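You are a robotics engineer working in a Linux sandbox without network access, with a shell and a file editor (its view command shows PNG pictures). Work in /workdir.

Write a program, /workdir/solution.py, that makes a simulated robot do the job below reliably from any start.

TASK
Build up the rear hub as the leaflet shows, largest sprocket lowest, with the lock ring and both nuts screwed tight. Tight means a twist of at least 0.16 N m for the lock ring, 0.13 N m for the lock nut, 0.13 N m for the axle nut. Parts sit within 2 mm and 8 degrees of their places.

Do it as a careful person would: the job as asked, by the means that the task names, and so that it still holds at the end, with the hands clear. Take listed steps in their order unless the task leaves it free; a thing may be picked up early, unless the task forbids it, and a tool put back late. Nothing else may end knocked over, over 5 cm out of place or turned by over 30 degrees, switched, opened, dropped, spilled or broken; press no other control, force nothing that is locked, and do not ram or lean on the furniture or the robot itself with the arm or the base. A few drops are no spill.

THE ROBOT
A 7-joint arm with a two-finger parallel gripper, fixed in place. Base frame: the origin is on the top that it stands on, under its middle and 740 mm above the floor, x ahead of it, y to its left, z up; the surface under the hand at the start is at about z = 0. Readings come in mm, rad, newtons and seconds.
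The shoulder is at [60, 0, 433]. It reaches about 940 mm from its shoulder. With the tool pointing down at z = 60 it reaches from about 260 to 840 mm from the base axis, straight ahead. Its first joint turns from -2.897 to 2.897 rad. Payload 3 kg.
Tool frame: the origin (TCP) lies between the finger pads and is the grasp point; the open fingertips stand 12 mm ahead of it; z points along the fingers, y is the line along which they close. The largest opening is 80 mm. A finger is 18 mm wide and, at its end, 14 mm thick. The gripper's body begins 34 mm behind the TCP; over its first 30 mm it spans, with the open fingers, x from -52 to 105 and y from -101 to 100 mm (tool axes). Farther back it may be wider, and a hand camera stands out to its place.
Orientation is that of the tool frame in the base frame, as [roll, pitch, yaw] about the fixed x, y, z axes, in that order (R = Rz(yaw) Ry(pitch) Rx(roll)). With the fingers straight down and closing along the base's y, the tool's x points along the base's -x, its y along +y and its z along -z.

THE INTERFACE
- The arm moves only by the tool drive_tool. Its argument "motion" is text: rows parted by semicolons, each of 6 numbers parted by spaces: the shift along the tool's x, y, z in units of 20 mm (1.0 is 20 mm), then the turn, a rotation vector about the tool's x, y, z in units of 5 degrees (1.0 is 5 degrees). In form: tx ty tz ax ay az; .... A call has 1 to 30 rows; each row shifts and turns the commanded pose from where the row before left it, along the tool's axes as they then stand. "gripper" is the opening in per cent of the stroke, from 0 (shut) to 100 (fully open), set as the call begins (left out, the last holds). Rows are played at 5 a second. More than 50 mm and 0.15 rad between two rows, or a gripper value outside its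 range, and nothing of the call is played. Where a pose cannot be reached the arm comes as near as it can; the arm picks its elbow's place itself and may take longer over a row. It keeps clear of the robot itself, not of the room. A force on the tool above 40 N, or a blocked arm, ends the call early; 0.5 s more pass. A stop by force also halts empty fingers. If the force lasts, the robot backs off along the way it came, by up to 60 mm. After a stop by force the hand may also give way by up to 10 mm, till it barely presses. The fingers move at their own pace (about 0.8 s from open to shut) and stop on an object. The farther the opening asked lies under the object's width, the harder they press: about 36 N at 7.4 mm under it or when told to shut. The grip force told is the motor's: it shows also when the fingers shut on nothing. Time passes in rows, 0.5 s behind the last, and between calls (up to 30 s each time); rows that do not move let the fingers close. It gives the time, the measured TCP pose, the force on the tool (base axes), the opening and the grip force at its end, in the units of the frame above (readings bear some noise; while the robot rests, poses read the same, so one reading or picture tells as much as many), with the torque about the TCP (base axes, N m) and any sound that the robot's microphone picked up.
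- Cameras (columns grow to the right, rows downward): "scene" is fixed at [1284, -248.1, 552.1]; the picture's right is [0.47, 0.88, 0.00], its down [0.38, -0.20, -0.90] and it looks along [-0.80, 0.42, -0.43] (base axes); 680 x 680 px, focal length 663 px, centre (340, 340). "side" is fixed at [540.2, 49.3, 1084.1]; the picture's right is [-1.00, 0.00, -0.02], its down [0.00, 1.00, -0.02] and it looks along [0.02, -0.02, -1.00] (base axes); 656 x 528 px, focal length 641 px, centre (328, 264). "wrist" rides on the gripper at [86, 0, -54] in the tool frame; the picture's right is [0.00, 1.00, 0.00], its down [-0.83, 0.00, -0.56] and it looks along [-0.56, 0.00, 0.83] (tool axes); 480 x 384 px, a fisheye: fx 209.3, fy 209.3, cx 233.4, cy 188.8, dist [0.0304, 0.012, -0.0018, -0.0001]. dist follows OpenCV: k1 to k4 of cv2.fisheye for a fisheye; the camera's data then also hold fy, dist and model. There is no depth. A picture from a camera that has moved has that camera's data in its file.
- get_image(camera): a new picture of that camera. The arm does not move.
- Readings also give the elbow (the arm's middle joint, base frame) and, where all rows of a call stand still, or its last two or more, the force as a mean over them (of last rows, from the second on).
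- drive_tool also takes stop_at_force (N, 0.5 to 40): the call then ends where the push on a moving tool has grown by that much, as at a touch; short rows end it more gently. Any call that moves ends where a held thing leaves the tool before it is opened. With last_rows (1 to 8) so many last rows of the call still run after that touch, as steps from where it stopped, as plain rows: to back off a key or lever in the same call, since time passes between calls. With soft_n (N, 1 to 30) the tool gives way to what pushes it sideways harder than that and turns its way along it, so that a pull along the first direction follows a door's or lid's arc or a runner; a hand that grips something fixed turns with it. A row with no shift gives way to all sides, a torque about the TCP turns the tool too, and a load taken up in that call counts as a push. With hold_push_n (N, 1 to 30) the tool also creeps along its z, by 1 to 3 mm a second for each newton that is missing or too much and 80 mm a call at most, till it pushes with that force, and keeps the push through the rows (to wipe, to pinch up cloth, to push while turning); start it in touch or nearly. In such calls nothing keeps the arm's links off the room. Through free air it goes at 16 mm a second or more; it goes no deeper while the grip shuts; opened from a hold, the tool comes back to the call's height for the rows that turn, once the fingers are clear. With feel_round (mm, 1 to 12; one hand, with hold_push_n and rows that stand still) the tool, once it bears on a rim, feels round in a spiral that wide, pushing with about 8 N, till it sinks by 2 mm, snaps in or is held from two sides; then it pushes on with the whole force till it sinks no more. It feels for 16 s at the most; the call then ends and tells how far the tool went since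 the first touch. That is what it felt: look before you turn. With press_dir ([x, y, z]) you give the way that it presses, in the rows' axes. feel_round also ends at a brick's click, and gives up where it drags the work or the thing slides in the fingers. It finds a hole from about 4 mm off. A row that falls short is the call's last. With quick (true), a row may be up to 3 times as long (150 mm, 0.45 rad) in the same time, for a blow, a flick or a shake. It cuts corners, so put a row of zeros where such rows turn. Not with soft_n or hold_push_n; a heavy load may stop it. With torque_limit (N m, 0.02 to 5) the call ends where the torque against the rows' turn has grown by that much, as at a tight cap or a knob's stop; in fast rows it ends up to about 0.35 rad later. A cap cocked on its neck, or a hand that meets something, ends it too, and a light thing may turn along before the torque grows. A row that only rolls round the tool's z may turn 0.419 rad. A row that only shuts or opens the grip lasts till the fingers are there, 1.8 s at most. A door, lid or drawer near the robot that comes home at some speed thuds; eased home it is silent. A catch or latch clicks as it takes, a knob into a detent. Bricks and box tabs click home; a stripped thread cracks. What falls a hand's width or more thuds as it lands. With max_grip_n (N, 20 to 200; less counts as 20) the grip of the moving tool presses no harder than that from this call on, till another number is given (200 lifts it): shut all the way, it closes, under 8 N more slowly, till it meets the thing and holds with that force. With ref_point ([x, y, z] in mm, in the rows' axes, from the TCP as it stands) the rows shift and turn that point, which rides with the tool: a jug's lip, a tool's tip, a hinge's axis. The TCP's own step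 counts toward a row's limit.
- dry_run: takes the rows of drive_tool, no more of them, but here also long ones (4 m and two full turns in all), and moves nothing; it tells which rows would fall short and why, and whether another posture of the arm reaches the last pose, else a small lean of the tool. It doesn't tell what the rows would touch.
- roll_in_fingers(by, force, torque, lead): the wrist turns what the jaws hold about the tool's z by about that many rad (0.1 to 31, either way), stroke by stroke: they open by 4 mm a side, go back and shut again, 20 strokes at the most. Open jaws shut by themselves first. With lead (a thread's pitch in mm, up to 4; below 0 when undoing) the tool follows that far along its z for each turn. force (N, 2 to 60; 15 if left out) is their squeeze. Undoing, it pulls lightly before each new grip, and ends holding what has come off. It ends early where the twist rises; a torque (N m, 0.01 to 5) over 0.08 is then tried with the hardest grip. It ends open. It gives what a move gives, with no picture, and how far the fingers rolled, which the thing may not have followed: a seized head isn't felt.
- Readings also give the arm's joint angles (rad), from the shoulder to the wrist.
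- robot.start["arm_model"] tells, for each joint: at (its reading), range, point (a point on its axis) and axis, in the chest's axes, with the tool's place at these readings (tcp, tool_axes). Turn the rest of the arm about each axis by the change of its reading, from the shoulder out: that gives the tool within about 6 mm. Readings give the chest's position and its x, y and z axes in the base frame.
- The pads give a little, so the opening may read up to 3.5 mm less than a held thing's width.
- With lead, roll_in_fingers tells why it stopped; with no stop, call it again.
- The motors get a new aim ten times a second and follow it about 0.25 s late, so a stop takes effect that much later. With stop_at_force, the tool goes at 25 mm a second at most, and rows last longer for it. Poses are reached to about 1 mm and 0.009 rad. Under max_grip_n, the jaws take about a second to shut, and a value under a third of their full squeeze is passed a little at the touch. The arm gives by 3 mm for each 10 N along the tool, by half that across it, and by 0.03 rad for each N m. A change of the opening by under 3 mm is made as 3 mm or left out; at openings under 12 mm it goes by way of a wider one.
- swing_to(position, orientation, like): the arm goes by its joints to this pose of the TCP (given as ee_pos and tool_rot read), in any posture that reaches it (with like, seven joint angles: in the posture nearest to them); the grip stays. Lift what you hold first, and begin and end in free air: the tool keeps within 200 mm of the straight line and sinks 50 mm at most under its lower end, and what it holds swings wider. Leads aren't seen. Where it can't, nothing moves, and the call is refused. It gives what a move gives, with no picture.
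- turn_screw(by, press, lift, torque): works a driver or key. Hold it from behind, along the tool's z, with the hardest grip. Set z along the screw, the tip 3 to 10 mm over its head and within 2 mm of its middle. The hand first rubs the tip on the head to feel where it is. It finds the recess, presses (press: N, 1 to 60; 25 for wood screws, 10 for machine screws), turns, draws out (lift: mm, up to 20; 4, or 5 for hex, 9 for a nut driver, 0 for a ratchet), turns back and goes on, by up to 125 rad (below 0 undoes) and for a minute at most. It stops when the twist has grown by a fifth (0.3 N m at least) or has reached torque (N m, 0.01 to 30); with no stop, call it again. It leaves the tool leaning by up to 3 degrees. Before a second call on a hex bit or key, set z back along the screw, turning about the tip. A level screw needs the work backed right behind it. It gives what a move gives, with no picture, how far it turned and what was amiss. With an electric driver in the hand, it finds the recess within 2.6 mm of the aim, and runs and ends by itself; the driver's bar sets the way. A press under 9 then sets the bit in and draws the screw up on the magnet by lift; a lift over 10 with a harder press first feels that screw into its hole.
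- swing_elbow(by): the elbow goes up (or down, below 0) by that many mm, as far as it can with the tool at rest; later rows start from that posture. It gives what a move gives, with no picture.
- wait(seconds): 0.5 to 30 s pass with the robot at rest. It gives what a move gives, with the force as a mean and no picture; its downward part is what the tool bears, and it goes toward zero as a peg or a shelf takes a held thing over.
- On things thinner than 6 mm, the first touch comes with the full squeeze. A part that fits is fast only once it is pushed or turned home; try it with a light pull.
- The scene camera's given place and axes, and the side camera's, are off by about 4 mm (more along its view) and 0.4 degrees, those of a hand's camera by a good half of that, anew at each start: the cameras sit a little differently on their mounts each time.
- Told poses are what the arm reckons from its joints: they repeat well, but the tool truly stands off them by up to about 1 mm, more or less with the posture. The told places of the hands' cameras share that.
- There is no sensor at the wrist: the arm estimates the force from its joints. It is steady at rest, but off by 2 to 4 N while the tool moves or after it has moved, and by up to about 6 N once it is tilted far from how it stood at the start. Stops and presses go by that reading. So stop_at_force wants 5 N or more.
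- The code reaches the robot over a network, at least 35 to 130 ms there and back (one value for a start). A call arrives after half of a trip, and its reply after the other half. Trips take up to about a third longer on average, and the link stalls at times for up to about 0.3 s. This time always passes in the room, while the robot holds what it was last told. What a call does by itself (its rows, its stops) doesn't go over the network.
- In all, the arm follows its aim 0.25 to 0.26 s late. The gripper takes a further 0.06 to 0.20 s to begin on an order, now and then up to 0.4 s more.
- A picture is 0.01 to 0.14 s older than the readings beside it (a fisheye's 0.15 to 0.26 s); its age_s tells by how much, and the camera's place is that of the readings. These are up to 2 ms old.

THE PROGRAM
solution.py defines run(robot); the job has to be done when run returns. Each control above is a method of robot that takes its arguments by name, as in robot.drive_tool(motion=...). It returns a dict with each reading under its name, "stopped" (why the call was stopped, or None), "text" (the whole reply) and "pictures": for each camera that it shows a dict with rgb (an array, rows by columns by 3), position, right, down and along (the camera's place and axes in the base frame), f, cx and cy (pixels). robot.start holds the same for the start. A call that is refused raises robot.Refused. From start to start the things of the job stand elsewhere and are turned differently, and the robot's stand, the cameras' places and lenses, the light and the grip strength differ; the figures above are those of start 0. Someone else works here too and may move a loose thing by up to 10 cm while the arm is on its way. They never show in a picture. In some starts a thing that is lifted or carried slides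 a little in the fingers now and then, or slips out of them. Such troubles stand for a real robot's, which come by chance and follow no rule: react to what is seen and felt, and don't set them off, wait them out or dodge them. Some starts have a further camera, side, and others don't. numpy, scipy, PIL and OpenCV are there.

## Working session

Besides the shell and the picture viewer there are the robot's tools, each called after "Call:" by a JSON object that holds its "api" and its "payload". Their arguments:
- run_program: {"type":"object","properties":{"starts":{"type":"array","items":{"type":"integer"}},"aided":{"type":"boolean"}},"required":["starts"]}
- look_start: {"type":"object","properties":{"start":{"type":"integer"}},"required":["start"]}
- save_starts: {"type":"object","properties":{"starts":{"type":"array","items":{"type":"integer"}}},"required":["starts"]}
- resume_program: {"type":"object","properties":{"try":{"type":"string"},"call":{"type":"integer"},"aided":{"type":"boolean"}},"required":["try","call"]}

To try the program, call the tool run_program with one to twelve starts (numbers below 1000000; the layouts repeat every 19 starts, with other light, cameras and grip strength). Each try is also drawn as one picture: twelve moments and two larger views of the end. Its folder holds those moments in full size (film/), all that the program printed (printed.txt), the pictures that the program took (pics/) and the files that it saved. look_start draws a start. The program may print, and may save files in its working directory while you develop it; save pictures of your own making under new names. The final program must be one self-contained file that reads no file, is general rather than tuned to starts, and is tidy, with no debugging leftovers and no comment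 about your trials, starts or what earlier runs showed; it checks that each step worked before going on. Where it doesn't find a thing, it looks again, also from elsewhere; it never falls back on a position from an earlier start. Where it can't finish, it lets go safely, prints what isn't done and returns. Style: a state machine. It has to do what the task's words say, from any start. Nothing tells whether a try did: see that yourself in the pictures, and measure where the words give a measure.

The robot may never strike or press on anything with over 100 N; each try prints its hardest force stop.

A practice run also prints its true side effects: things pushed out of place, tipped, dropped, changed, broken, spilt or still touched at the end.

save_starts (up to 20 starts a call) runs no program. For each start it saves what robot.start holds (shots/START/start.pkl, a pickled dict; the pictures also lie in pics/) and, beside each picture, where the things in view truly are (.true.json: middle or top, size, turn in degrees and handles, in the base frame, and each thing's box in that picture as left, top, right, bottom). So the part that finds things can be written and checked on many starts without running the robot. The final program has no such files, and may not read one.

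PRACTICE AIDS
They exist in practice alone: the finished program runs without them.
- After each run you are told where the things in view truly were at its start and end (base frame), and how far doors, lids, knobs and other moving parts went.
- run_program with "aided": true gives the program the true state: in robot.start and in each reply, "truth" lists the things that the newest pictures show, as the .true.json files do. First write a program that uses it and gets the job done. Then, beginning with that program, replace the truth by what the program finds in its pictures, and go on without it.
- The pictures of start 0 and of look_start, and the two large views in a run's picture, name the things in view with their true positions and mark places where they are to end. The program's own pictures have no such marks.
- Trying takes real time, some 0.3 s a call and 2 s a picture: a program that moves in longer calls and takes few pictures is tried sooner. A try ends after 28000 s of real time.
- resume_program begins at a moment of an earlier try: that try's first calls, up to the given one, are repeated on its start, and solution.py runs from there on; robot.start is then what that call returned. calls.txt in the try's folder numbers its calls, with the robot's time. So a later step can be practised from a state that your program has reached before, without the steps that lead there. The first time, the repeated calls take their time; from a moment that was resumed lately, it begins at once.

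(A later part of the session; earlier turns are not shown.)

```bash
cd /workdir && sed -n 800,1190p src/60_job.py
```

```text
        arm.settle(self.tool_for(entry + 2.5, part.phase))
        stopped = arm.push(entry + 3.5 - part.seat)
        note('pushed', stopped, self.held_on_hub(), 'entry', entry, 'seat', part.seat, arm.reply['force'], arm.opening)
        if self.held_on_hub()[2] > entry + (1.5 if into_freehub else -4):
            arm.feel(3 + min(self.setbacks, 2))
            note('felt', self.held_on_hub(), arm.reply['stopped'][:60])
            if self.held_on_hub()[2] > entry + (1.5 if into_freehub else -3):
                raise Trouble('the %s does not go on' % part.name)
        part.pose = arm.T @ self.held
        arm.grip(self.small_opening())
        self.let_go()
        on_thread = part.twist and part.pose[2, 3] - self.hub[2, 3] < part.seat + 9
        return self.screw_down if on_thread else self.check_on_axle

    def over_axle(self, height):
        """The tool pointing down the axle with its fingertips at this height, rolled as it is now."""
        return pose(apply(self.hub, (0, 0, height + 12)), axes(-EZ, self.arm.aim[:3, 0]))

    def screw_down(self):
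        """Run the ring or nut down its thread until the twist rises, and tighten it well past what is asked.
        Jaws that slip over a tight nut's corners roll on without a stop."""
        arm, part = self.arm, self.part
        height, reach = part.pose[2, 3] - self.hub[2, 3], min(part.below, part.above) - 1.5
        felt, why = 0, ''
        for _ in range(8):
            arm.settle(self.over_axle(max(height, part.seat) - reach), 0.5, 2 * EZ)
            firm = 'twist' in why
            rolled, why = arm.roll(0.6, 40, part.twist + 0.14) if firm else arm.roll(15, 15, part.twist + 0.05)
            note('rolled', rolled, why, 'height', height, 'tcp', apply(inverse(self.hub), arm.T[:3, 3]))
            height -= rolled * THREAD_PITCH / (2 * np.pi)
            felt += 'twist' in why
            if felt == 2 or 'nothing' in why or (felt and not firm and not why):
                break
        part.tight = felt > 0
        return self.check_on_axle

    def find_on_axle(self, picture):
        """(score, height) of a small part on the axle: on its seat unless it shows clearly higher up."""
        part, found = self.part, []
        blockers = self.blockers(picture, part.name)
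        for height, spin in itertools.product(np.arange(part.seat, TIP + part.below, 2.5), (0, 20, 40) if part.kind == 'nut' else (0,)):
            start = self.hub @ pose((0, 0, height), turn(EZ, spin))
            tilt = 0.5 if height == part.seat else 4
            fit = Fit([Sight(picture, part.shape, lambda x, T=start: T @ nudge(x), blockers)], (0.2, 0.2, 1, tilt, tilt, 8), search=400, rounds=2)
            found.append((fit.score + 0.06 * (height == part.seat), height + fit.x[2]))
        note('on axle', max(found), np.array([f[0] for f in found]))
        return max(found)

    def check_on_axle(self):
        arm, part = self.arm, self.part
        arm.grip(max(arm.opening, 45))
        arm.move(self.over_axle(TIP + 8), step=25, rest=1)
        picture = arm.look()
        part.pose = self.hub @ pose((0, 0, part.seat))
        self.furnish()
        self.measure_hub([picture])
        score, height = self.find_on_axle(picture)
        if score < 0.38:
            raise Trouble('the %s is not on the axle' % part.name)
        part.pose = self.hub @ pose((0, 0, height))
        if height < part.seat + 1.5 and (part.tight or not part.twist):
            return self.count_in
        self.presses += 1
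        if self.presses > 4:
            raise Trouble('the %s does not go home' % part.name)
        return self.screw_down if part.twist else self.press_down_axle

    def press_down_axle(self):
        """Push a part that has caught on the axle down, a fingertip on either side."""
        arm, part = self.arm, self.part
        arm.grip(13)
        arm.settle(self.over_axle(TIP + 3))
        arm.push(TIP + 4 - part.seat - part.above, 10)
        return self.check_on_axle

    def count_in(self):
        self.stack.append(self.part)
        self.furnish()
        return self.next_part

    # ------------------------------------------------------------ states: onto the freehub

    def tool_for(self, height, phase, x=0.0, y=0.0):
        """The tool pose that puts the held part on the hub's axis at this height."""
        return self.hub @ pose((x, y, height), turn(EZ, phase)) @ inverse(self.held)

    def lowest(self, phase, opening, grip=None):
        """The least height to which the open hand can bring the part."""
        heights = np.arange(RIM + 2, max(self.part.seat, 140), -0.5)
        T = self.hub @ pose(R=turn(EZ, phase)) @ (inverse(self.held) if grip is None else grip)
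        clear = self.room.hand_clearance([shifted(T, height * EZ) for height in heights], hand_balls(opening))
        free = np.cumprod(clear > 0.6).astype(bool)
        return heights[free][-1] if free[0] else None

    def plan_threading(self, opening, before, after):
        """Choose from which side the hand brings the part; before and after are its offsets (tool frame)."""
        part, options = self.part, []
        for phase in np.arange(0, 360, SPLINE if part.teeth else 20):
            low = self.lowest(phase, opening)
            if low is not None:
                above, deep = self.tool_for(TIP + 12, phase), self.tool_for(low, phase)
                poses = [above @ pose(before), above, deep, deep @ pose(after), shifted(deep @ pose(after), 70 * EZ)]
                options.append((0.1 * max(0, low - 155) + 0.1 * gap(above, self.arm.T)[1], poses, phase))
        _, poses, part.phase = self.arm.choose(options)
        self.arm.go(poses)

    def held_on_hub(self):
        """Where the held part's origin is in the hub's frame."""
        return apply(inverse(self.hub), (self.arm.T @ self.held)[:3, 3])

    def work_onto_splines(self, low):
        """Push the held part down the freehub; where it catches, circle and twist it under a light load."""
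        arm, part = self.arm, self.part
        arm.settle(self.tool_for(RIM + 3, part.phase))
        slack = arm.aim @ inverse(arm.T)
        x = y = 0.0
        for size in (1.0, 1.4, 1.4, 1.9, 1.9, 2.5, 2.5, None):
            here = self.held_on_hub()
            stopped = arm.push(here[2] + 0.5 - low)
            here = self.held_on_hub()
            note('   ->', stopped, here, 'low', low, arm.reply['force'])
            if here[2] < low + 0.8 or here[2] < 154:
                return
            if size is None:
                break
            if here[2] < RIM - 1.8:
                x, y, size = here[0], here[1], 0.5
            spiral = [(*heading(40 * i)[:2] * size * min(1, i / 12), 0) for i in range(1, 20)]
            twists = [(0, 0, share * (1.5 + size)) for share in (0.5, 1, 0.5, 0, -0.5, -1, -0.5, 0)] if part.teeth else [(0, 0, 0)]
            arm.drive(*[slack @ self.tool_for(here[2] - 1.0, part.phase + spin, x + dx, y + dy)
                        for dx, dy, spin in spiral + twists], stop_at_force=12)
            note('   wiggle', self.held_on_hub(), arm.reply['force'], arm.opening)
        if here[2] > 156.5:
            raise Trouble('the %s does not go on' % part.name)

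    def thread_plate(self):
        arm, part = self.arm, self.part
        after = (0, 0, -26)
        self.plan_threading(1.8, (-47, 0, -37), after)
        pictures = [arm.look()]
        arm.move(self.tool_for(TIP + 12, part.phase), rest=1)
        pictures.append(arm.look())
        self.measure_hub(pictures)
        arm.move(self.tool_for(TIP + 12, part.phase), self.tool_for(RIM + 8, part.phase), step=25, rest=1)
        pictures.append(arm.look())
        self.measure_hub(pictures)
        self.work_onto_splines(max(self.lowest(part.phase, 1.8), 150))
        arm.grip(5.5)
        released = arm.aim
        if arm.drive(released @ pose(after), step=8):
            arm.move(released @ pose(after), step=8)
        over = shifted(released @ pose((0, 0, -10)), 22 * EZ)
        arm.move(shifted(arm.aim, 22 * EZ), over, opening=1, rest=1)
        stopped = arm.drive(shifted(over, (self.hub[2, 3] + part.seat + 18 - over[2, 3]) * EZ), step=4, stop_at_force=8)
        note('tap', stopped, arm.T[2, 3] - part.seat)
        arm.move(shifted(released @ pose((0, 0, -20)), 45 * EZ), rest=1)
        return self.check_seat

    def measure_held(self, pictures):
        """Where the part sits in the fingers: it may have turned or tipped there. Tells by how many degrees."""
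        part, held = self.part, self.held
        spin, search = (3, 2000) if part.disc else (0.1, 4000)

        def bias(start):
            return -np.degrees(gap(held, start)[1]) / 1500

        starts = [turned(held, EZ, a) for a in part.spins]
        score, found = self.best_fit(pictures, starts, (1.5, 1.5, 1, 3, 3, spin), bias, search=search)
        if score < (0.42 if part.disc else 0.65):
            starts = [turned(turned(held, held[1, :3], tilt), EZ, a) for tilt in range(-40, 41, 10) for a in part.spins]
            picture = pictures[-1]
            slid = DiscFinder(part, [picture], [picture_hand(picture)]).search(*slid_guesses(picture.tool, held), 3)
            for T in inverse(picture.tool) @ np.array(slid):
                starts += [turned(pose(T[:3, 3], axes(T[:3, 2], held[:3, 0])), EZ, a) for a in part.spins]
            score, found = max((score, found), self.best_fit(pictures, starts, (2.5, 2.5, 2, 4, 4, spin), bias, search=search),
                               key=lambda result: result[0])
        note('held', score, (inverse(held) @ found)[:3, 3], np.degrees(rotvec(held[:3, :3].T @ found[:3, :3])))
        if score < 0.3:
            self.doubts += 1
            raise Trouble('the %s can not be made out in the hand' % part.name)
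        self.held = found
        self.arm.load = load_balls(part, found)
        return np.degrees(gap(held, found)[1])

    def thread_ring(self):
        arm, part = self.arm, self.part
        opening = min(80, 2 * part.radius + 8)
        back = self.held[:3, :3] @ unit(inverse(self.held)[:3, :3] @ -EZ * (1, 1, 0))
        after = 30 * self.held[:3, 2] + 75 * back
        if self.misfits:
            pictures = [arm.look()]
            self.measure_held(pictures)
            self.held = self.respin(pictures, self.held)
        self.plan_threading(opening, 55 * back, 0 * after)
        pictures = [arm.look()]
        arm.move(self.tool_for(TIP + 12, part.phase), rest=1)
        pictures.append(arm.look())
        slid = self.measure_held(pictures)
        self.measure_hub(pictures)
        if slid > 8:
            self.plan_threading(opening, 0 * back, 0 * back)
        arm.move(self.tool_for(TIP + 12, part.phase), self.tool_for(RIM + 8, part.phase), step=25, rest=1)
        pictures.append(arm.look())
        if self.measure_held(pictures[-1:]) > 8:
            raise Trouble('the %s has shifted in the fingers' % part.name)
        self.measure_hub(pictures)
        self.work_onto_splines(min(self.lowest(part.phase, opening) or RIM, RIM - 0.5))
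        arm.grip(opening)
        arm.move(shifted(arm.aim, 25 * EZ), arm.aim @ pose(after), rest=1)
        return self.check_seat

    def find_on_freehub(self, pictures):
        """The part's pose in the hub's frame, on its seat or caught higher up; None if it is not there."""
        part, fits = self.part, []
        blockers = [self.blockers(picture, part.name) for picture in pictures]
        for height in np.arange(part.seat, RIM + 4, 3.0):
            start = self.hub @ pose((0, 0, height), turn(EZ, part.phase))
            tilt = 1.0 if height == part.seat else 5.0
            sights = [Sight(picture, part.shape, lambda x, T=start: T @ nudge(x), solids) for picture, solids in zip(pictures, blockers)]
            fits.append(Fit(sights, (0.4, 0.4, 1.2, tilt, tilt, 1.5), search=600, rounds=2, most=400))
        best = max(fits, key=lambda fit: fit.score)
        note('seat', best, np.array([fit.score for fit in fits]))
        if best.score > (0.28 if part.disc else 0.55):
            return inverse(self.hub) @ best.sights[0].place(best.x)
        cocked = [turned(self.hub @ pose((0, 0, RIM - tilt / 5), turn(heading(a), tilt)), EZ, spin)
                  for tilt in (0, 14, 28) for a in range(0, 360 if tilt else 1, 45) for spin in part.spins]
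        score, found = self.best_fit(pictures, cocked, (2, 2, 3, 6, 6, 3), search=600, rounds=2, most=300)
        return inverse(self.hub) @ found if score > (0.42 if part.disc else 0.62) else None

    def check_seat(self):
        arm, part = self.arm, self.part
        self.let_go()
        picture = arm.look()
        part.pose = self.hub @ pose((0, 0, part.seat))
        self.furnish()
        self.measure_hub([picture])
        found = self.find_on_freehub([picture])
        if found is None:
            raise Trouble('the %s is not on the hub' % part.name)
        part.pose = self.hub @ found
        self.furnish()
        if found[2, 3] < part.seat + (1.6 if part.seat < 155 else 1.0):
            return self.count_in
        self.presses += 1
        if self.presses > 12:
            raise Trouble('the %s does not go home' % part.name)
        return self.take_fallen if self.presses % 4 == 0 and found[2, 3] > 153 else self.press_down

    def press_down(self):
        """Push a part that has caught on the splines down, one finger on its high side."""
        arm, part = self.arm, self.part
        found, opening = inverse(self.hub) @ part.pose, 36.5
        options = []
        for around, lean in itertools.product(range(0, 360, 15), (45, 55)):
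            R = rim_grip(around, lean, 5)[:3, :3]
            tips = pose(-R @ (-9, 0, 12), R)
            above, deep = (self.hub @ shifted(tips, height * EZ) for height in (RIM + 14, part.seat + part.above))
            if self.room.hand_clearance([above, shifted(deep, 3 * EZ)], hand_balls(opening), (part.name,)).min() > 0.5:
                options.append((abs(unit(found[:2, 2]) @ heading(around)[:2]), [above, deep], None))
        _, (above, deep), _ = arm.choose(options)
        arm.grip(opening)
        arm.go([above, deep])
        stopped = arm.drive(deep, step=3, stop_at_force=14)
        note('press', stopped, arm.T[2, 3] - deep[2, 3])
        arm.move(shifted(arm.aim, 1.5 * EZ))
        arm.grip(50)
        arm.move(above, rest=1)
        return self.check_seat

    # ------------------------------------------------------------ states: when a step has failed

    def recover(self):
        """Get the hand into the open, and go on from where the part really is."""
        arm, part = self.arm, self.part
        if part is None:
            return self.survey
        arm.grip(None)
        if self.held is not None and self.holding() and (not part.soft or self.measure_small(arm.look())):
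            self.misfits += 1
            if np.hypot(*self.held_on_hub()[:2]) < 15:
                arm.move(shifted(arm.aim, max(0, TIP + part.below + 10 - self.held_on_hub()[2]) * EZ), step=10)
            self.follow_hub()
            return self.carry
        if self.held is not None:
            part.pose = arm.T @ self.held
        self.let_go()
        arm.grip(max(arm.opening, min(80, self.width + 12)))
        if np.linalg.norm((arm.T - self.hub)[:2, 3]) > 70:
            arm.rise(120 - arm.aim[2, 3])
        self.lose_sight()
        self.follow_hub()
        return self.locate

    def lose_sight(self):
        if self.part.pose is not None:
            self.last, self.part.pose = self.part.pose, None
        self.furnish()

    def was_at_hub(self):
        return self.last is not None and bool(np.linalg.norm((self.last - self.hub)[:2, 3]) < 70)

    def look_at_hub(self):
        """A picture of the hub's top from aslant above."""
        top = apply(self.hub, (0, 0, RIM))
        near = bearing(self.arm.T[:3, 3] + 80 * self.arm.T[:3, 0] - top)
        return self.arm.view(top, [top + 85 * heading(near + a) + 150 * EZ for a in (0, 60, -60, 120, -120, 180)])

    def locate(self):
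        """The part is not in the hand: look on the hub, where it last was, and in its holder, before searching the bench."""
        arm, part = self.arm, self.part
        self.lose_sight()
        if self.was_at_hub():
            picture = self.look_at_hub()
            self.measure_hub([picture])
            if part.small:
                score, height = self.find_on_axle(picture)
                if score > 0.38:
                    part.pose = self.hub @ pose((0, 0, height))
                    arm.grip(self.small_opening() + 10)
                    arm.go([self.over_axle(TIP + 8), self.over_axle(RIM)])
                    return self.check_on_axle
            elif self.find_on_freehub([picture]) is not None:
                return self.check_seat
        if part.disc:
            return self.search_disc
        if part.home is not None:
            home = self.board @ part.home
            leaning = [pose(home[:3, 3] + part.radius * (far * heading(a) - 0.27 * EZ), turn(heading(a + 90), 33))
                       for a in range(0, 360, 30) for far in (0.5, 0.95)]
            score, found = self.best_fit(self.look_round(home[:3, 3], (270,)), [home] + leaning, (2.5, 2.5, 2, 6, 6, 0.01),
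                                         lambda start: 0.05 * (start is home))
            if score > 0.55:
                part.pose = found
                self.furnish()
                return self.fetch
        if self.last is not None:
            self.spots.insert(0, (1.0, part.look, self.resting(part, self.last[:3, 3], np.eye(3))[:3, 3]))
        return self.search

    def lay_down(self):
        """Let go of what is still held, as low over a free part of the board as the hand gets."""
        arm, part, options = self.arm, self.part, []
        if self.held is None or not self.holding():
            return
        for (x, y), yaw in itertools.product(STAGES, range(0, 360, 45)):
            lying = self.resting(part, apply(self.board, (x, y + 20, 0)), turn(EZ, yaw) @ (arm.T @ self.held)[:3, :3])
            way = [shifted(lying @ inverse(self.held), height * EZ) for height in range(120, -1, -4)]
            free = np.cumprod(self.room.hand_clearance(way, hand_balls(80)) > 2).sum()
            if free:
                options.append(((len(way) - free) / 5, [way[0], way[free - 1]]))
        above, low = poses = arm.choose(options)[1]
        arm.go(poses)
        arm.push(gap(above, low)[0], 6, 4)

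    def put_aside(self):
        """Lay down a part that can't be used as it is held, to find and take it anew."""
        self.lay_down()
        self.part.pose = self.arm.T @ self.held
        self.open_hand()
        self.arm.rise(60)
        return self.locate

    def open_hand(self):
        self.arm.grip(80 if self.held is not None else None)
        self.let_go()

    def draw_back(self):
        out = self.room.escape(self.arm.aim, self.arm.balls())
        self.arm.move(out)
        self.arm.rise(320 - out[2, 3])

    def finish(self):
        """Leave the hand empty and clear of the work, and tell how the job stands."""
        for step in (self.lay_down, self.open_hand, self.draw_back):
            try:
                step()
            except (Trouble, self.arm.robot.Refused) as trouble:
                print('While ending: %s.' % trouble)
        missing = [part.name for part in self.parts if part not in self.stack]
        print('Not fitted: %s (%s).' % (', '.join(missing), self.trouble) if missing else 'The hub is built up.')


def note(*things):
    pass


def run(robot):
    Job(robot).run()
```

```bash
cd /workdir && cat src/30_arm.py src/40_motion.py
```

```text
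# ---------------------------------------------------------------- the arm's model

LINKS = [(0, 0, 0), (0, 0, -1), (0, 316, 1), (82.5, 0, 1), (-82.5, 384, -1), (0, 0, 1), (88, 0, 1)]
JOINT_SIGN = np.array([1, 1, 1, -1, 1, -1, 1.0])
JOINT_ZERO = np.array([0, 0, 0, 0, 0, np.pi, np.pi / 4])
FLANGE_TO_TOOL = pose((0, 0, 207), turn(EZ, 135))
LINK_BALLS = {
    2: [(0, 0, -200, 62), (0, 0, -130, 62), (0, 0, -60, 62), (82, 60, 0, 60), (82, 20, 0, 60)],
    3: [(0, 0, 20, 60), (0, 0, 60, 60), (-82, 95, 0, 60), (-82, 55, 0, 60)],
    4: [(0, 35, 0, 55), (0, 60, 0, 55), (0, 84, 0, 54), (0, 0, -230, 58), (0, 35, -190, 54),
        (0, 70, -145, 42), (0, 85, -105, 40), (0, 92, -60, 42)],
    5: [(0, 0, 9, 55), (45, 10, 0, 52), (88, 38, 0, 50), (88, 0, 0, 50), (88, -22, 0, 50)],
}


def hand_balls(opening):
    """Balls (x, y, z, radius) in the tool frame that fill the hand at this opening."""
    balls = [(0, y, -55, 21) for y in np.linspace(-80, 80, 15)]
    balls += [(0, y, -82, 29) for y in np.linspace(-72, 72, 9)]
    balls += [(x, y, -39, 5) for x in (-15, 0, 15) for y in np.linspace(-95, 95, 23)]
    balls += [(x, y, z, 8) for x in (-44, -32) for y in (-10, 0, 10) for z in (-55, -65, -75)]
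    balls += [(92, 0, -64, 25), (66, 0, -78, 11), (48, 0, -85, 11), (0, 0, -130, 47), (0, 65, -115, 22)]
    balls += [(x, y, -135, 25) for x in (-15, 15) for y in (-45, -68)]
    finger = [(x, y, z, 2) for x in (-7, -3.5, 0, 3.5, 7) for y in (2, 7, 12) for z in (10, 5.5, 1, -3)]
    finger += [(x, y, z, 5) for x in (-5, 5) for y, z in ((10, -7), (15, -14), (20, -21), (20, -29))]
    balls += [(x, side * (y + opening / 2), z, r) for side in (-1, 1) for x, y, z, r in finger]
    return np.array(balls, float)


class Kinematics:
    """Forward and inverse kinematics for batches of postures."""

    def __init__(self, start):
        self.shoulder = np.array(start['arm_model']['point'][0], float) + start['chest position']
        self.low, self.high = np.array(start['arm_model']['range'], float).T

    def frames(self, Q):
        Q = np.atleast_2d(Q) * JOINT_SIGN + JOINT_ZERO
        T, out = pose(self.shoulder), []
        for (a, d, twist), q in zip(LINKS, Q.T):
            c, s, flat = np.cos(q), np.sin(q), float(twist == 0)
            A = np.zeros((len(Q), 4, 4))
            A[:, 0, 0], A[:, 0, 1], A[:, 0, 3] = c, -s, a
            A[:, 1, 0], A[:, 1, 1], A[:, 1, 2], A[:, 1, 3] = s * flat, c * flat, -twist, -d * twist
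            A[:, 2, 0], A[:, 2, 1], A[:, 2, 2], A[:, 2, 3] = s * twist, c * twist, flat, d * flat
            A[:, 3, 3] = 1
            T = T @ A
            out.append(T)
        return np.stack(out + [T @ FLANGE_TO_TOOL], 1)

    def tool(self, q):
        return self.frames(q)[0, -1]

    def stretch(self, T):
        """How far the wrist has to be from the shoulder at the least, as a share of the arm's length."""
        x, y, z = apply(inverse(T), self.shoulder)
        return np.hypot(np.hypot(x, y) - 88, z + 207) / 719

    def _error_and_jacobian(self, Q, T):
        F = self.frames(Q)
        tip = F[:, 7]
        spin = rotvec(T[..., :3, :3] @ tip[:, :3, :3].transpose(0, 2, 1))
        error = np.hstack([(T[..., :3, 3] - tip[:, :3, 3]) / 400, spin])
        z = F[:, :7, :3, 2] * JOINT_SIGN[:, None]
        arm = (tip[:, None, :3, 3] - F[:, :7, :3, 3]) / 400
        return error, np.concatenate([np.cross(z, arm), z], 2).transpose(0, 2, 1)

    def solve(self, Q, T, rounds, damping=1e-5):
        """Least joint motion from Q to the tool pose T, and which postures got there."""
        for _ in range(rounds):
            error, J = self._error_and_jacobian(Q, T)
            JT = J.transpose(0, 2, 1)
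            step = (JT @ np.linalg.solve(J @ JT + damping * np.eye(6), error[..., None]))[..., 0]
            step *= np.minimum(1, 0.5 / np.maximum(np.abs(step).max(1, keepdims=True), 1e-9))
            Q = np.clip(Q + step, self.low, self.high)
        return Q, np.abs(self._error_and_jacobian(Q, T)[0]).max(1) < 3e-3

    def postures(self, T, near=None, count=48):
        """Many elbow-up postures that reach T."""
        to = T[:3, 3] - 207 * T[:3, 2] - self.shoulder
        Q = RNG.uniform([-1, -0.5, -1.4, 1.3, -2.4, 0, self.low[6]], [1, 1, 1.4, 2.8, 2.4, 1.8, self.high[6]], (count, 7))
        Q[:, 0] = np.clip(np.arctan2(to[1], to[0]) + 0.5 * Q[:, 0] - 0.6 * Q[:, 2], self.low[0], self.high[0])
        if near is not None:
            Q[:6] = near + RNG.normal(0, 0.2, (6, 7)) * (np.arange(6) > 0)[:, None]
        Q, ok = self.solve(Q, T, 22, 2e-3)
        return Q[ok & (np.abs(Q[:, 2]) < 1.9)]

    def follow(self, Q, poses):
        """The postures that the arm takes up along straight lines through the poses."""
        path, ok = [Q], np.ones(len(Q), bool)
        for A, B in zip(poses, poses[1:]):
            far, angle = gap(A, B)
            count = int(max(far / 25, angle / 0.15)) + 1
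            for i in range(count):
                Q, there = self.solve(Q, between(A, B, (i + 1) / count), 2)
                ok &= there & (np.abs(Q - path[-1]).max(1) < 0.45)
                path.append(Q)
        return np.stack(path, 1), ok

    def slack(self, Q):
        """The least distance (rad) of any joint from its limits."""
        return np.minimum(Q - self.low, self.high - Q).min(-1)

    def dexterity(self, Q):
        """The Jacobian's least singular value: small where the arm is stretched out."""
        return np.linalg.svd(self._error_and_jacobian(Q, np.eye(4))[1], compute_uv=False)[:, -1]


class Room:
    """What the robot may not touch: named lists of solids in the base frame."""

    def __init__(self, kin):
        self.kin = kin
        self.things = {
            'table': [box((-3000, -3000, -1000), (3000, 3000, 0))],
            'stand': [box((-203, -142, -2), (153, 222, 102))],
            'column': [tube(80, 100, 500).placed(pose(kin.shoulder * (1, 1, 0)))],
        }

    def solids(self, skip=()):
        return [solid for name, solids in self.things.items() if name not in skip for solid in solids]

    def distance(self, points, skip=()):
        """Signed distance of each point from the nearest solid; beyond 120 mm it is not exact."""
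        flat = points.reshape(-1, 3).astype(np.float32)
        best = np.full(len(flat), 1e3, np.float32)
        low, high = flat.min(0), flat.max(0)
        for solid in self.solids(skip):
            centre = solid.T[:3, 3]
            if np.linalg.norm(centre - np.clip(centre, low, high)) < np.linalg.norm(solid.half) + 120:
                np.minimum(best, solid.distance(flat), out=best)
        return best.reshape(points.shape[:-1])

    def hand_clearance(self, T, balls, skip=()):
        """Clearance of balls that ride on the tool, for each of the tool poses T."""
        T = np.asarray(T).reshape(-1, 4, 4)
        points = balls[:, :3] @ T[:, :3, :3].transpose(0, 2, 1) + T[:, None, :3, 3]
        return (self.distance(points, skip) - balls[:, 3]).min(1)

    def escape(self, T, balls):
        """The nearest pose in the open from which a straight line leads to T."""
        here = self.hand_clearance(T, balls)[0]
        best, best_merit = T, min(here, 26)
        ways = [EZ, -T[:3, 2], EZ - T[:3, 2]] + [heading(a) + 0.6 * EZ for a in range(0, 360, 45)]
        steps = np.arange(6, 130, 8)
        for way in unit(ways) if here < 24 else ():
            clear = self.hand_clearance([shifted(T, way * step) for step in steps], balls)
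            merit = np.where(np.cumprod(clear > min(here - 0.5, 8)), np.minimum(clear, 28) - 0.04 * steps, -np.inf)
            if merit.max() > best_merit:
                best, best_merit = shifted(T, way * steps[merit.argmax()]), merit.max()
        return best

    def arm_clearance(self, Q):
        """Clearance of the arm's links from the room, and of the hand's camera from the forearm."""
        F = self.kin.frames(Q)
        best = np.full(len(F), 1e3)
        for link, balls in LINK_BALLS.items():
            balls = np.array(balls, float)
            points = balls[:, :3] @ F[:, link, :3, :3].transpose(0, 2, 1) + F[:, link, None, :3, 3]
            skip = ('column',) if link < 4 else ()
            best = np.minimum(best, (self.distance(points, skip) - balls[:, 3]).min(1))
            if link == 4:
                for x, y in ((92, 0), (0, 80), (0, -80)):
                    corner = F[:, 7, :3, :] @ (x, y, -70, 1)
                    apart = np.linalg.norm(points - corner[:, None], axis=2) - balls[:, 3] - 25
                    best = np.minimum(best, apart.min(1) + 10)
        return best

    def best_posture(self, poses, near=None, count=48):
        """(merit, postures along the way) of the best start for straight moves through the poses."""
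        Q = self.kin.postures(poses[0], near, count)
        if not len(Q):
            return -np.inf, None
        paths, ok = self.kin.follow(Q, poses)
        paths = paths[ok]
        if not len(paths):
            return -np.inf, None
        flat = paths.reshape(-1, 7)
        clear = self.arm_clearance(flat).reshape(paths.shape[:2]).min(1)
        slack = self.kin.slack(paths).min(1)
        nimble = self.kin.dexterity(flat).reshape(paths.shape[:2]).min(1)
        merit = np.minimum(clear, 35) / 35 + np.minimum(slack, 0.35) / 0.35 + np.minimum(nimble, 0.2) / 0.2
        merit -= 0.1 * np.abs(paths[:, 0, 2]) + np.clip(np.abs(paths[:, :, 4]).max(1) - 1.7, 0, 1)
        if near is not None:
            merit -= 0.06 * np.abs(paths[:, 0] - near).sum(1)
        merit[(clear < 8) | (slack < 0.05) | (nimble < 0.03)] = -np.inf
        best = int(np.argmax(merit))
        return merit[best], paths[best]

    def _leg_is_free(self, a, b, balls, margins):
        count = int(np.abs(b - a).max() / 0.05) + 2
        Q = np.linspace(a, b, count)
        clear = np.minimum(self.arm_clearance(Q), self.hand_clearance(self.kin.frames(Q)[:, 7], balls))
        need = np.minimum(25, np.minimum(*[m + 60 * np.abs(Q - q).max(1) for q, m in margins]))
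        return bool((clear > need).all())

    def _levelled(self, way):
        """The same way in short legs, with the tool's x axis kept level."""
        out = [way[0]]
        for a, b in zip(way, way[1:]):
            for q in np.linspace(a, b, int(np.abs(b - a).max() / 0.8) + 2)[1:]:
                T = self.kin.tool(q)
                x = unit(T[:3, 0] * (1, 1, 0))
                R = rotmat(np.cross(T[:3, 0], x)) @ T[:3, :3]
                out.append(self.kin.solve(q[None], pose(T[:3, 3], R), 8, 1e-3)[0][0])
        return out[:-1] + [way[-1]]

    def _stays_level(self, way):
        Q = np.concatenate([np.linspace(a, b, 5) for a, b in zip(way, way[1:])])
        slope = np.abs(self.kin.frames(Q)[:, 7, 2, 0])
        return slope.max() < max(0.15, slope[0], slope[-1]) + 0.05

    def route(self, a, b, balls, level=False):
        """Postures from a to b between which straight joint moves are free; None if none are found."""
        margins = [(q, min(self.arm_clearance(q)[0], self.hand_clearance(self.kin.tool(q), balls)[0]) - 3) for q in (a, b)]

        def raised(q, by):
            return self.kin.solve(q[None], shifted(self.kin.tool(q), by * EZ), 8, 1e-2)[0][0]

        def detours():
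            yield []
            for by in (80, 160, 260):
                up_a, up_middle, up_b = (raised(q, by) for q in (a, (a + b) / 2, b))
                yield from ([up_middle], [up_a], [up_b], [up_a, up_b], [up_a, raised(up_middle, by / 2), up_b])
            for _ in range(120):
                yield [np.clip(raised(q, RNG.uniform(40, 250)) + RNG.normal(0, 0.3, 7), self.kin.low + 0.05, self.kin.high - 0.05)
                       for q in (a, b)]

        for via in detours():
            way = [a] + via + [b]
            if level and not self._stays_level(way):
                way = self._levelled(way)
                if not self._stays_level(way):
                    continue
            if all(self._leg_is_free(p, q, balls, margins) for p, q in zip(way, way[1:])):
                return way[1:]
        return None


# ---------------------------------------------------------------- motion

class Arm:
    """Moves the hand, keeping track of its commanded pose (aim) and its measured one (T)."""

    def __init__(self, robot):
        self.robot = robot
        self.kin = Kinematics(robot.start)
        self.room = Room(self.kin)
        self._note(robot.start)
        self.aim = self.T
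        self.load, self.level = np.zeros((0, 4)), False
        self.mount = inverse(self.T) @ camera_pose(robot.start['pictures']['wrist'])

    def _note(self, reply):
        self.reply = reply
        self.T = pose(reply['ee_pos'], Rotation.from_euler('xyz', reply['tool_rot']).as_matrix())
        self.q = np.array(reply['joint angles'], float)
        self.opening = float(reply['opening'])
        return reply

    def balls(self, opening=None):
        return np.vstack([hand_balls(self.opening if opening is None else opening), self.load])

    def look(self, camera='wrist'):
        self.seen = self.robot.get_image(camera=camera)
        picture = Picture(self.seen['pictures'][camera])
        if camera == 'wrist':
            picture.tool, picture.T = self.T, self.T @ self.mount
        picture.opening = self.opening
        return picture

    def drive(self, *poses, step=45.0, rest=0, opening=None, **options):
        """Go along straight lines through the poses; tells whether the way was cut short."""
        way = [self.aim]
        for T in poses:
            start = way[-1]
            far, angle = gap(start, T)
            rolls = far < 1e-3 and np.linalg.norm(start[:3, 2] - T[:3, 2]) < 1e-5
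            count = int(max(far / step, angle / (0.41 if rolls else 0.14))) + 1
            way += [between(start, T, (i + 1) / count) for i in range(count)]
        way += [way[-1]] * rest
        if opening is not None:
            options['gripper'] = float(np.clip(opening / 0.8, 0, 100))
        for first in range(0, len(way) - 1, 30):
            part = way[first:first + 31]
            steps = [inverse(a) @ b for a, b in zip(part, part[1:])]
            rows = [np.r_[D[:3, 3] / 20, np.degrees(rotvec(D[:3, :3])) / 5] for D in steps]
            reply = self._note(self.robot.drive_tool(
                motion='; '.join(' '.join('%.5f' % v for v in row) for row in rows), **options))
            self.aim = part[-1]
            if reply['stopped']:
                self._resume_from(part, reply['stopped'])
                return True
        return False

    def _resume_from(self, way, why):
        if 'measured one' in why:
            self.aim = self.T
            return
        fine = [between(a, b, s) for a, b in zip(way, way[1:]) for s in np.linspace(0, 1, 21)]
        self.aim = min(fine, key=lambda T: np.dot(gap(T, self.T), (1, 100)))

    def move(self, *poses, **options):
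        """Drive through free air."""
        if self.drive(*poses, **options):
            raise Trouble('the arm was stopped: ' + self.reply['stopped'])

    def approach(self, *poses):
        """Drive through free air; where there is little room, slowly and ready to stop at a touch."""
        if len(poses) > 1:
            self.move(*poses[:-1])
        way = [between(self.aim, poses[-1], share) for share in (0.5, 1)]
        tight = self.room.hand_clearance(way, hand_balls(self.opening)).min() < 7
        self.move(poses[-1], rest=1, **({'stop_at_force': 15} if tight else {}))

    def settle(self, T, within=0.25, run_up=5 * EZ):
        """Ease down to T, and again with the error taken out: the joints' friction repeats itself."""
        aim = T
        for _ in range(4):
            if self.drive(*[shifted(aim, share * run_up) for share in (1, 0.55, 0.25, 0.08, 0)], rest=1):
                if 'force' not in self.reply['stopped']:
                    raise Trouble('the arm was stopped: ' + self.reply['stopped'])
                return self.move(shifted(T, 1.5 * unit(run_up)), rest=1)
            note('settle', self.T[:3, 3] - T[:3, 3], np.degrees(gap(self.T, T)[1]))
            if np.linalg.norm(np.cross(self.T[:3, 3] - T[:3, 3], unit(run_up))) < within:
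                break
            aim = T @ inverse(self.T) @ aim

    def push(self, by, force=6, step=1.5):
        """Go straight down by this much, or until something holds the tool up."""
        stopped = self.drive(shifted(self.aim, -by * EZ), step=step, stop_at_force=force)
        if stopped and 'left the tool' in self.reply['stopped']:
            raise Trouble('the part has left the fingers')
        return stopped

    def rise(self, by, least=0):
        """Go straight up, gently at first, as far as there is room for the hand: the spoke guard overhangs the bench."""
        heights = np.linspace(0, max(by, 0), 25)
        clear = self.room.hand_clearance([shifted(self.aim, height * EZ) for height in heights], hand_balls(self.opening))
        by = max(least, heights[np.cumprod(clear > min(clear[0] - 0.3, 2)).astype(bool)][-1])
        self.move(*[shifted(self.aim, share * by * EZ) for share in (0.1, 0.3, 1)], step=30)

    def grip(self, opening, rest=2):
        self.drive(rest=rest, opening=opening)

    def feel(self, radius):
        """Let the tool feel round for a hole under what it holds, and push that in."""
        down = self.T[:3, :3].T @ -EZ
        self._note(self.robot.drive_tool(motion='0 0 0 0 0 0; 0 0 0 0 0 0', hold_push_n=6, feel_round=radius, press_dir=down.tolist()))
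        self.aim = self.T

    def roll(self, by, force, torque):
        """Turn what lies between the jaws down a thread; tells how far, and why that ended."""
        reply = self._note(self.robot.roll_in_fingers(by=by, force=force, torque=torque, lead=THREAD_PITCH))
        self.aim = self.T
        return abs(float(reply['fingers rolled'])), reply['stopped'] or ''

    def _straight_is_free(self, poses):
        way = [self.aim] + list(poses)
        path, ok = self.kin.follow(self.q[None], way)
        path = path[0]
        if not ok[0] or self.kin.slack(path[1:]).min() < 0.15 or self.kin.dexterity(path[1:]).min() < 0.08:
            return False
        if self.room.arm_clearance(path[1:]).min() < 15 or abs(path[-1, 2]) > 1.5:
            return False
        count = int(np.dot(gap(*way[:2]), (1 / 8, 20))) + 2
        leg = np.array([between(*way[:2], s) for s in np.linspace(0, 1, count)])
        if self.level and np.abs(leg[:, 2, 0]).max() > max(0.15, *np.abs(leg[[0, -1], 2, 0])) + 0.05:
            return False
        clear = self.room.hand_clearance(leg, self.balls())
        ramp = 2.0 * np.arange(count)
        return bool((clear > np.minimum(20, np.minimum(clear[0] - 1 + ramp, clear[-1] - 1 + ramp[::-1]))).all())

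    def _swing(self, route, T, stride):
        start = self.q
        for goal in route:
            count = int(np.abs(goal - start).max() / stride) + 1
            for i in range(count):
                like = start + (goal - start) * (i + 1) / count
                P = T if goal is route[-1] and i == count - 1 else self.kin.tool(like)
                reply = self._note(self.robot.swing_to(
                    position=P[:3, 3].tolist(), orientation=Rotation.from_matrix(P[:3, :3]).as_euler('xyz').tolist(),
                    like=like.tolist()))
                self.aim = self.T if reply['stopped'] else P
                if reply['stopped']:
                    raise Trouble('the arm was stopped: ' + reply['stopped'])
            start = goal

    def go(self, poses):
        """Get to the first pose in a posture from which the others can be reached in straight lines."""
        if self.room.hand_clearance(poses[0], hand_balls(self.opening))[0] < -3:
            raise Trouble('there is no room for the hand')
        if self._straight_is_free(poses):
            return self.approach(poses[0])
        balls = self.balls()
        out = self.room.escape(self.aim, balls)
        if out is not self.aim and self.kin.follow(self.q[None], [self.aim, out])[1][0]:
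            self.move(out)
        way = [self.room.escape(poses[0], balls)] + list(poses)
        if self._straight_is_free(way):
            return self.approach(*way[:2])
        for attempt in range(5):
            lead = way if attempt < 3 else way[1:]
            _, path = self.room.best_posture(lead, self.q)
            route = path is not None and self.room.route(self.q, path[0], balls, self.level)
            if not route:
                continue
            try:
                self._swing(route, lead[0], (1.2, 1.2, 0.5, 2.5, 0.8)[attempt])
            except self.robot.Refused:
                self.drive(shifted(self.aim, np.clip(350 - self.aim[2, 3], 0, 50) * EZ))
                continue
            return self.approach(poses[0])
        raise Trouble('the arm finds no way to its goal')

    def choose(self, options, enough=2.6):
        """Of (cost, poses, anything) the one that suits the arm best."""
        best, best_merit = None, -np.inf
        for option in sorted(options, key=lambda option: option[0]):
            if 3.0 - option[0] < best_merit:
                break
            merit = self.room.best_posture(option[1], self.q, 24)[0] - option[0]
            if merit > best_merit:
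                best, best_merit = option, merit
            if merit + option[0] > enough:
                break
        if best is None:
            raise Trouble('out of reach')
        return best

    def view(self, target, eyes):
        """Take a wrist picture of the target from the first of the eye points that suits."""
        options, balls = [], self.balls()
        for rank, eye in enumerate(eyes):
            for roll, pitch in itertools.product(range(0, 360, 30), (0, 15, 30)):
                camera = pose(eye, axes(target - eye, EX) @ turn(EZ, roll) @ turn(EX, -pitch))
                T = camera @ inverse(self.mount)
                lean = angle_between(T[:3, 2], -EZ)
                if self.room.hand_clearance(T, balls)[0] > 12:
                    options.append((0.3 * rank + 0.3 * gap(T, self.aim)[1] + lean / 200, [T]))
        self.go(self.choose(options, 2.3)[1])
        return self.look()
```

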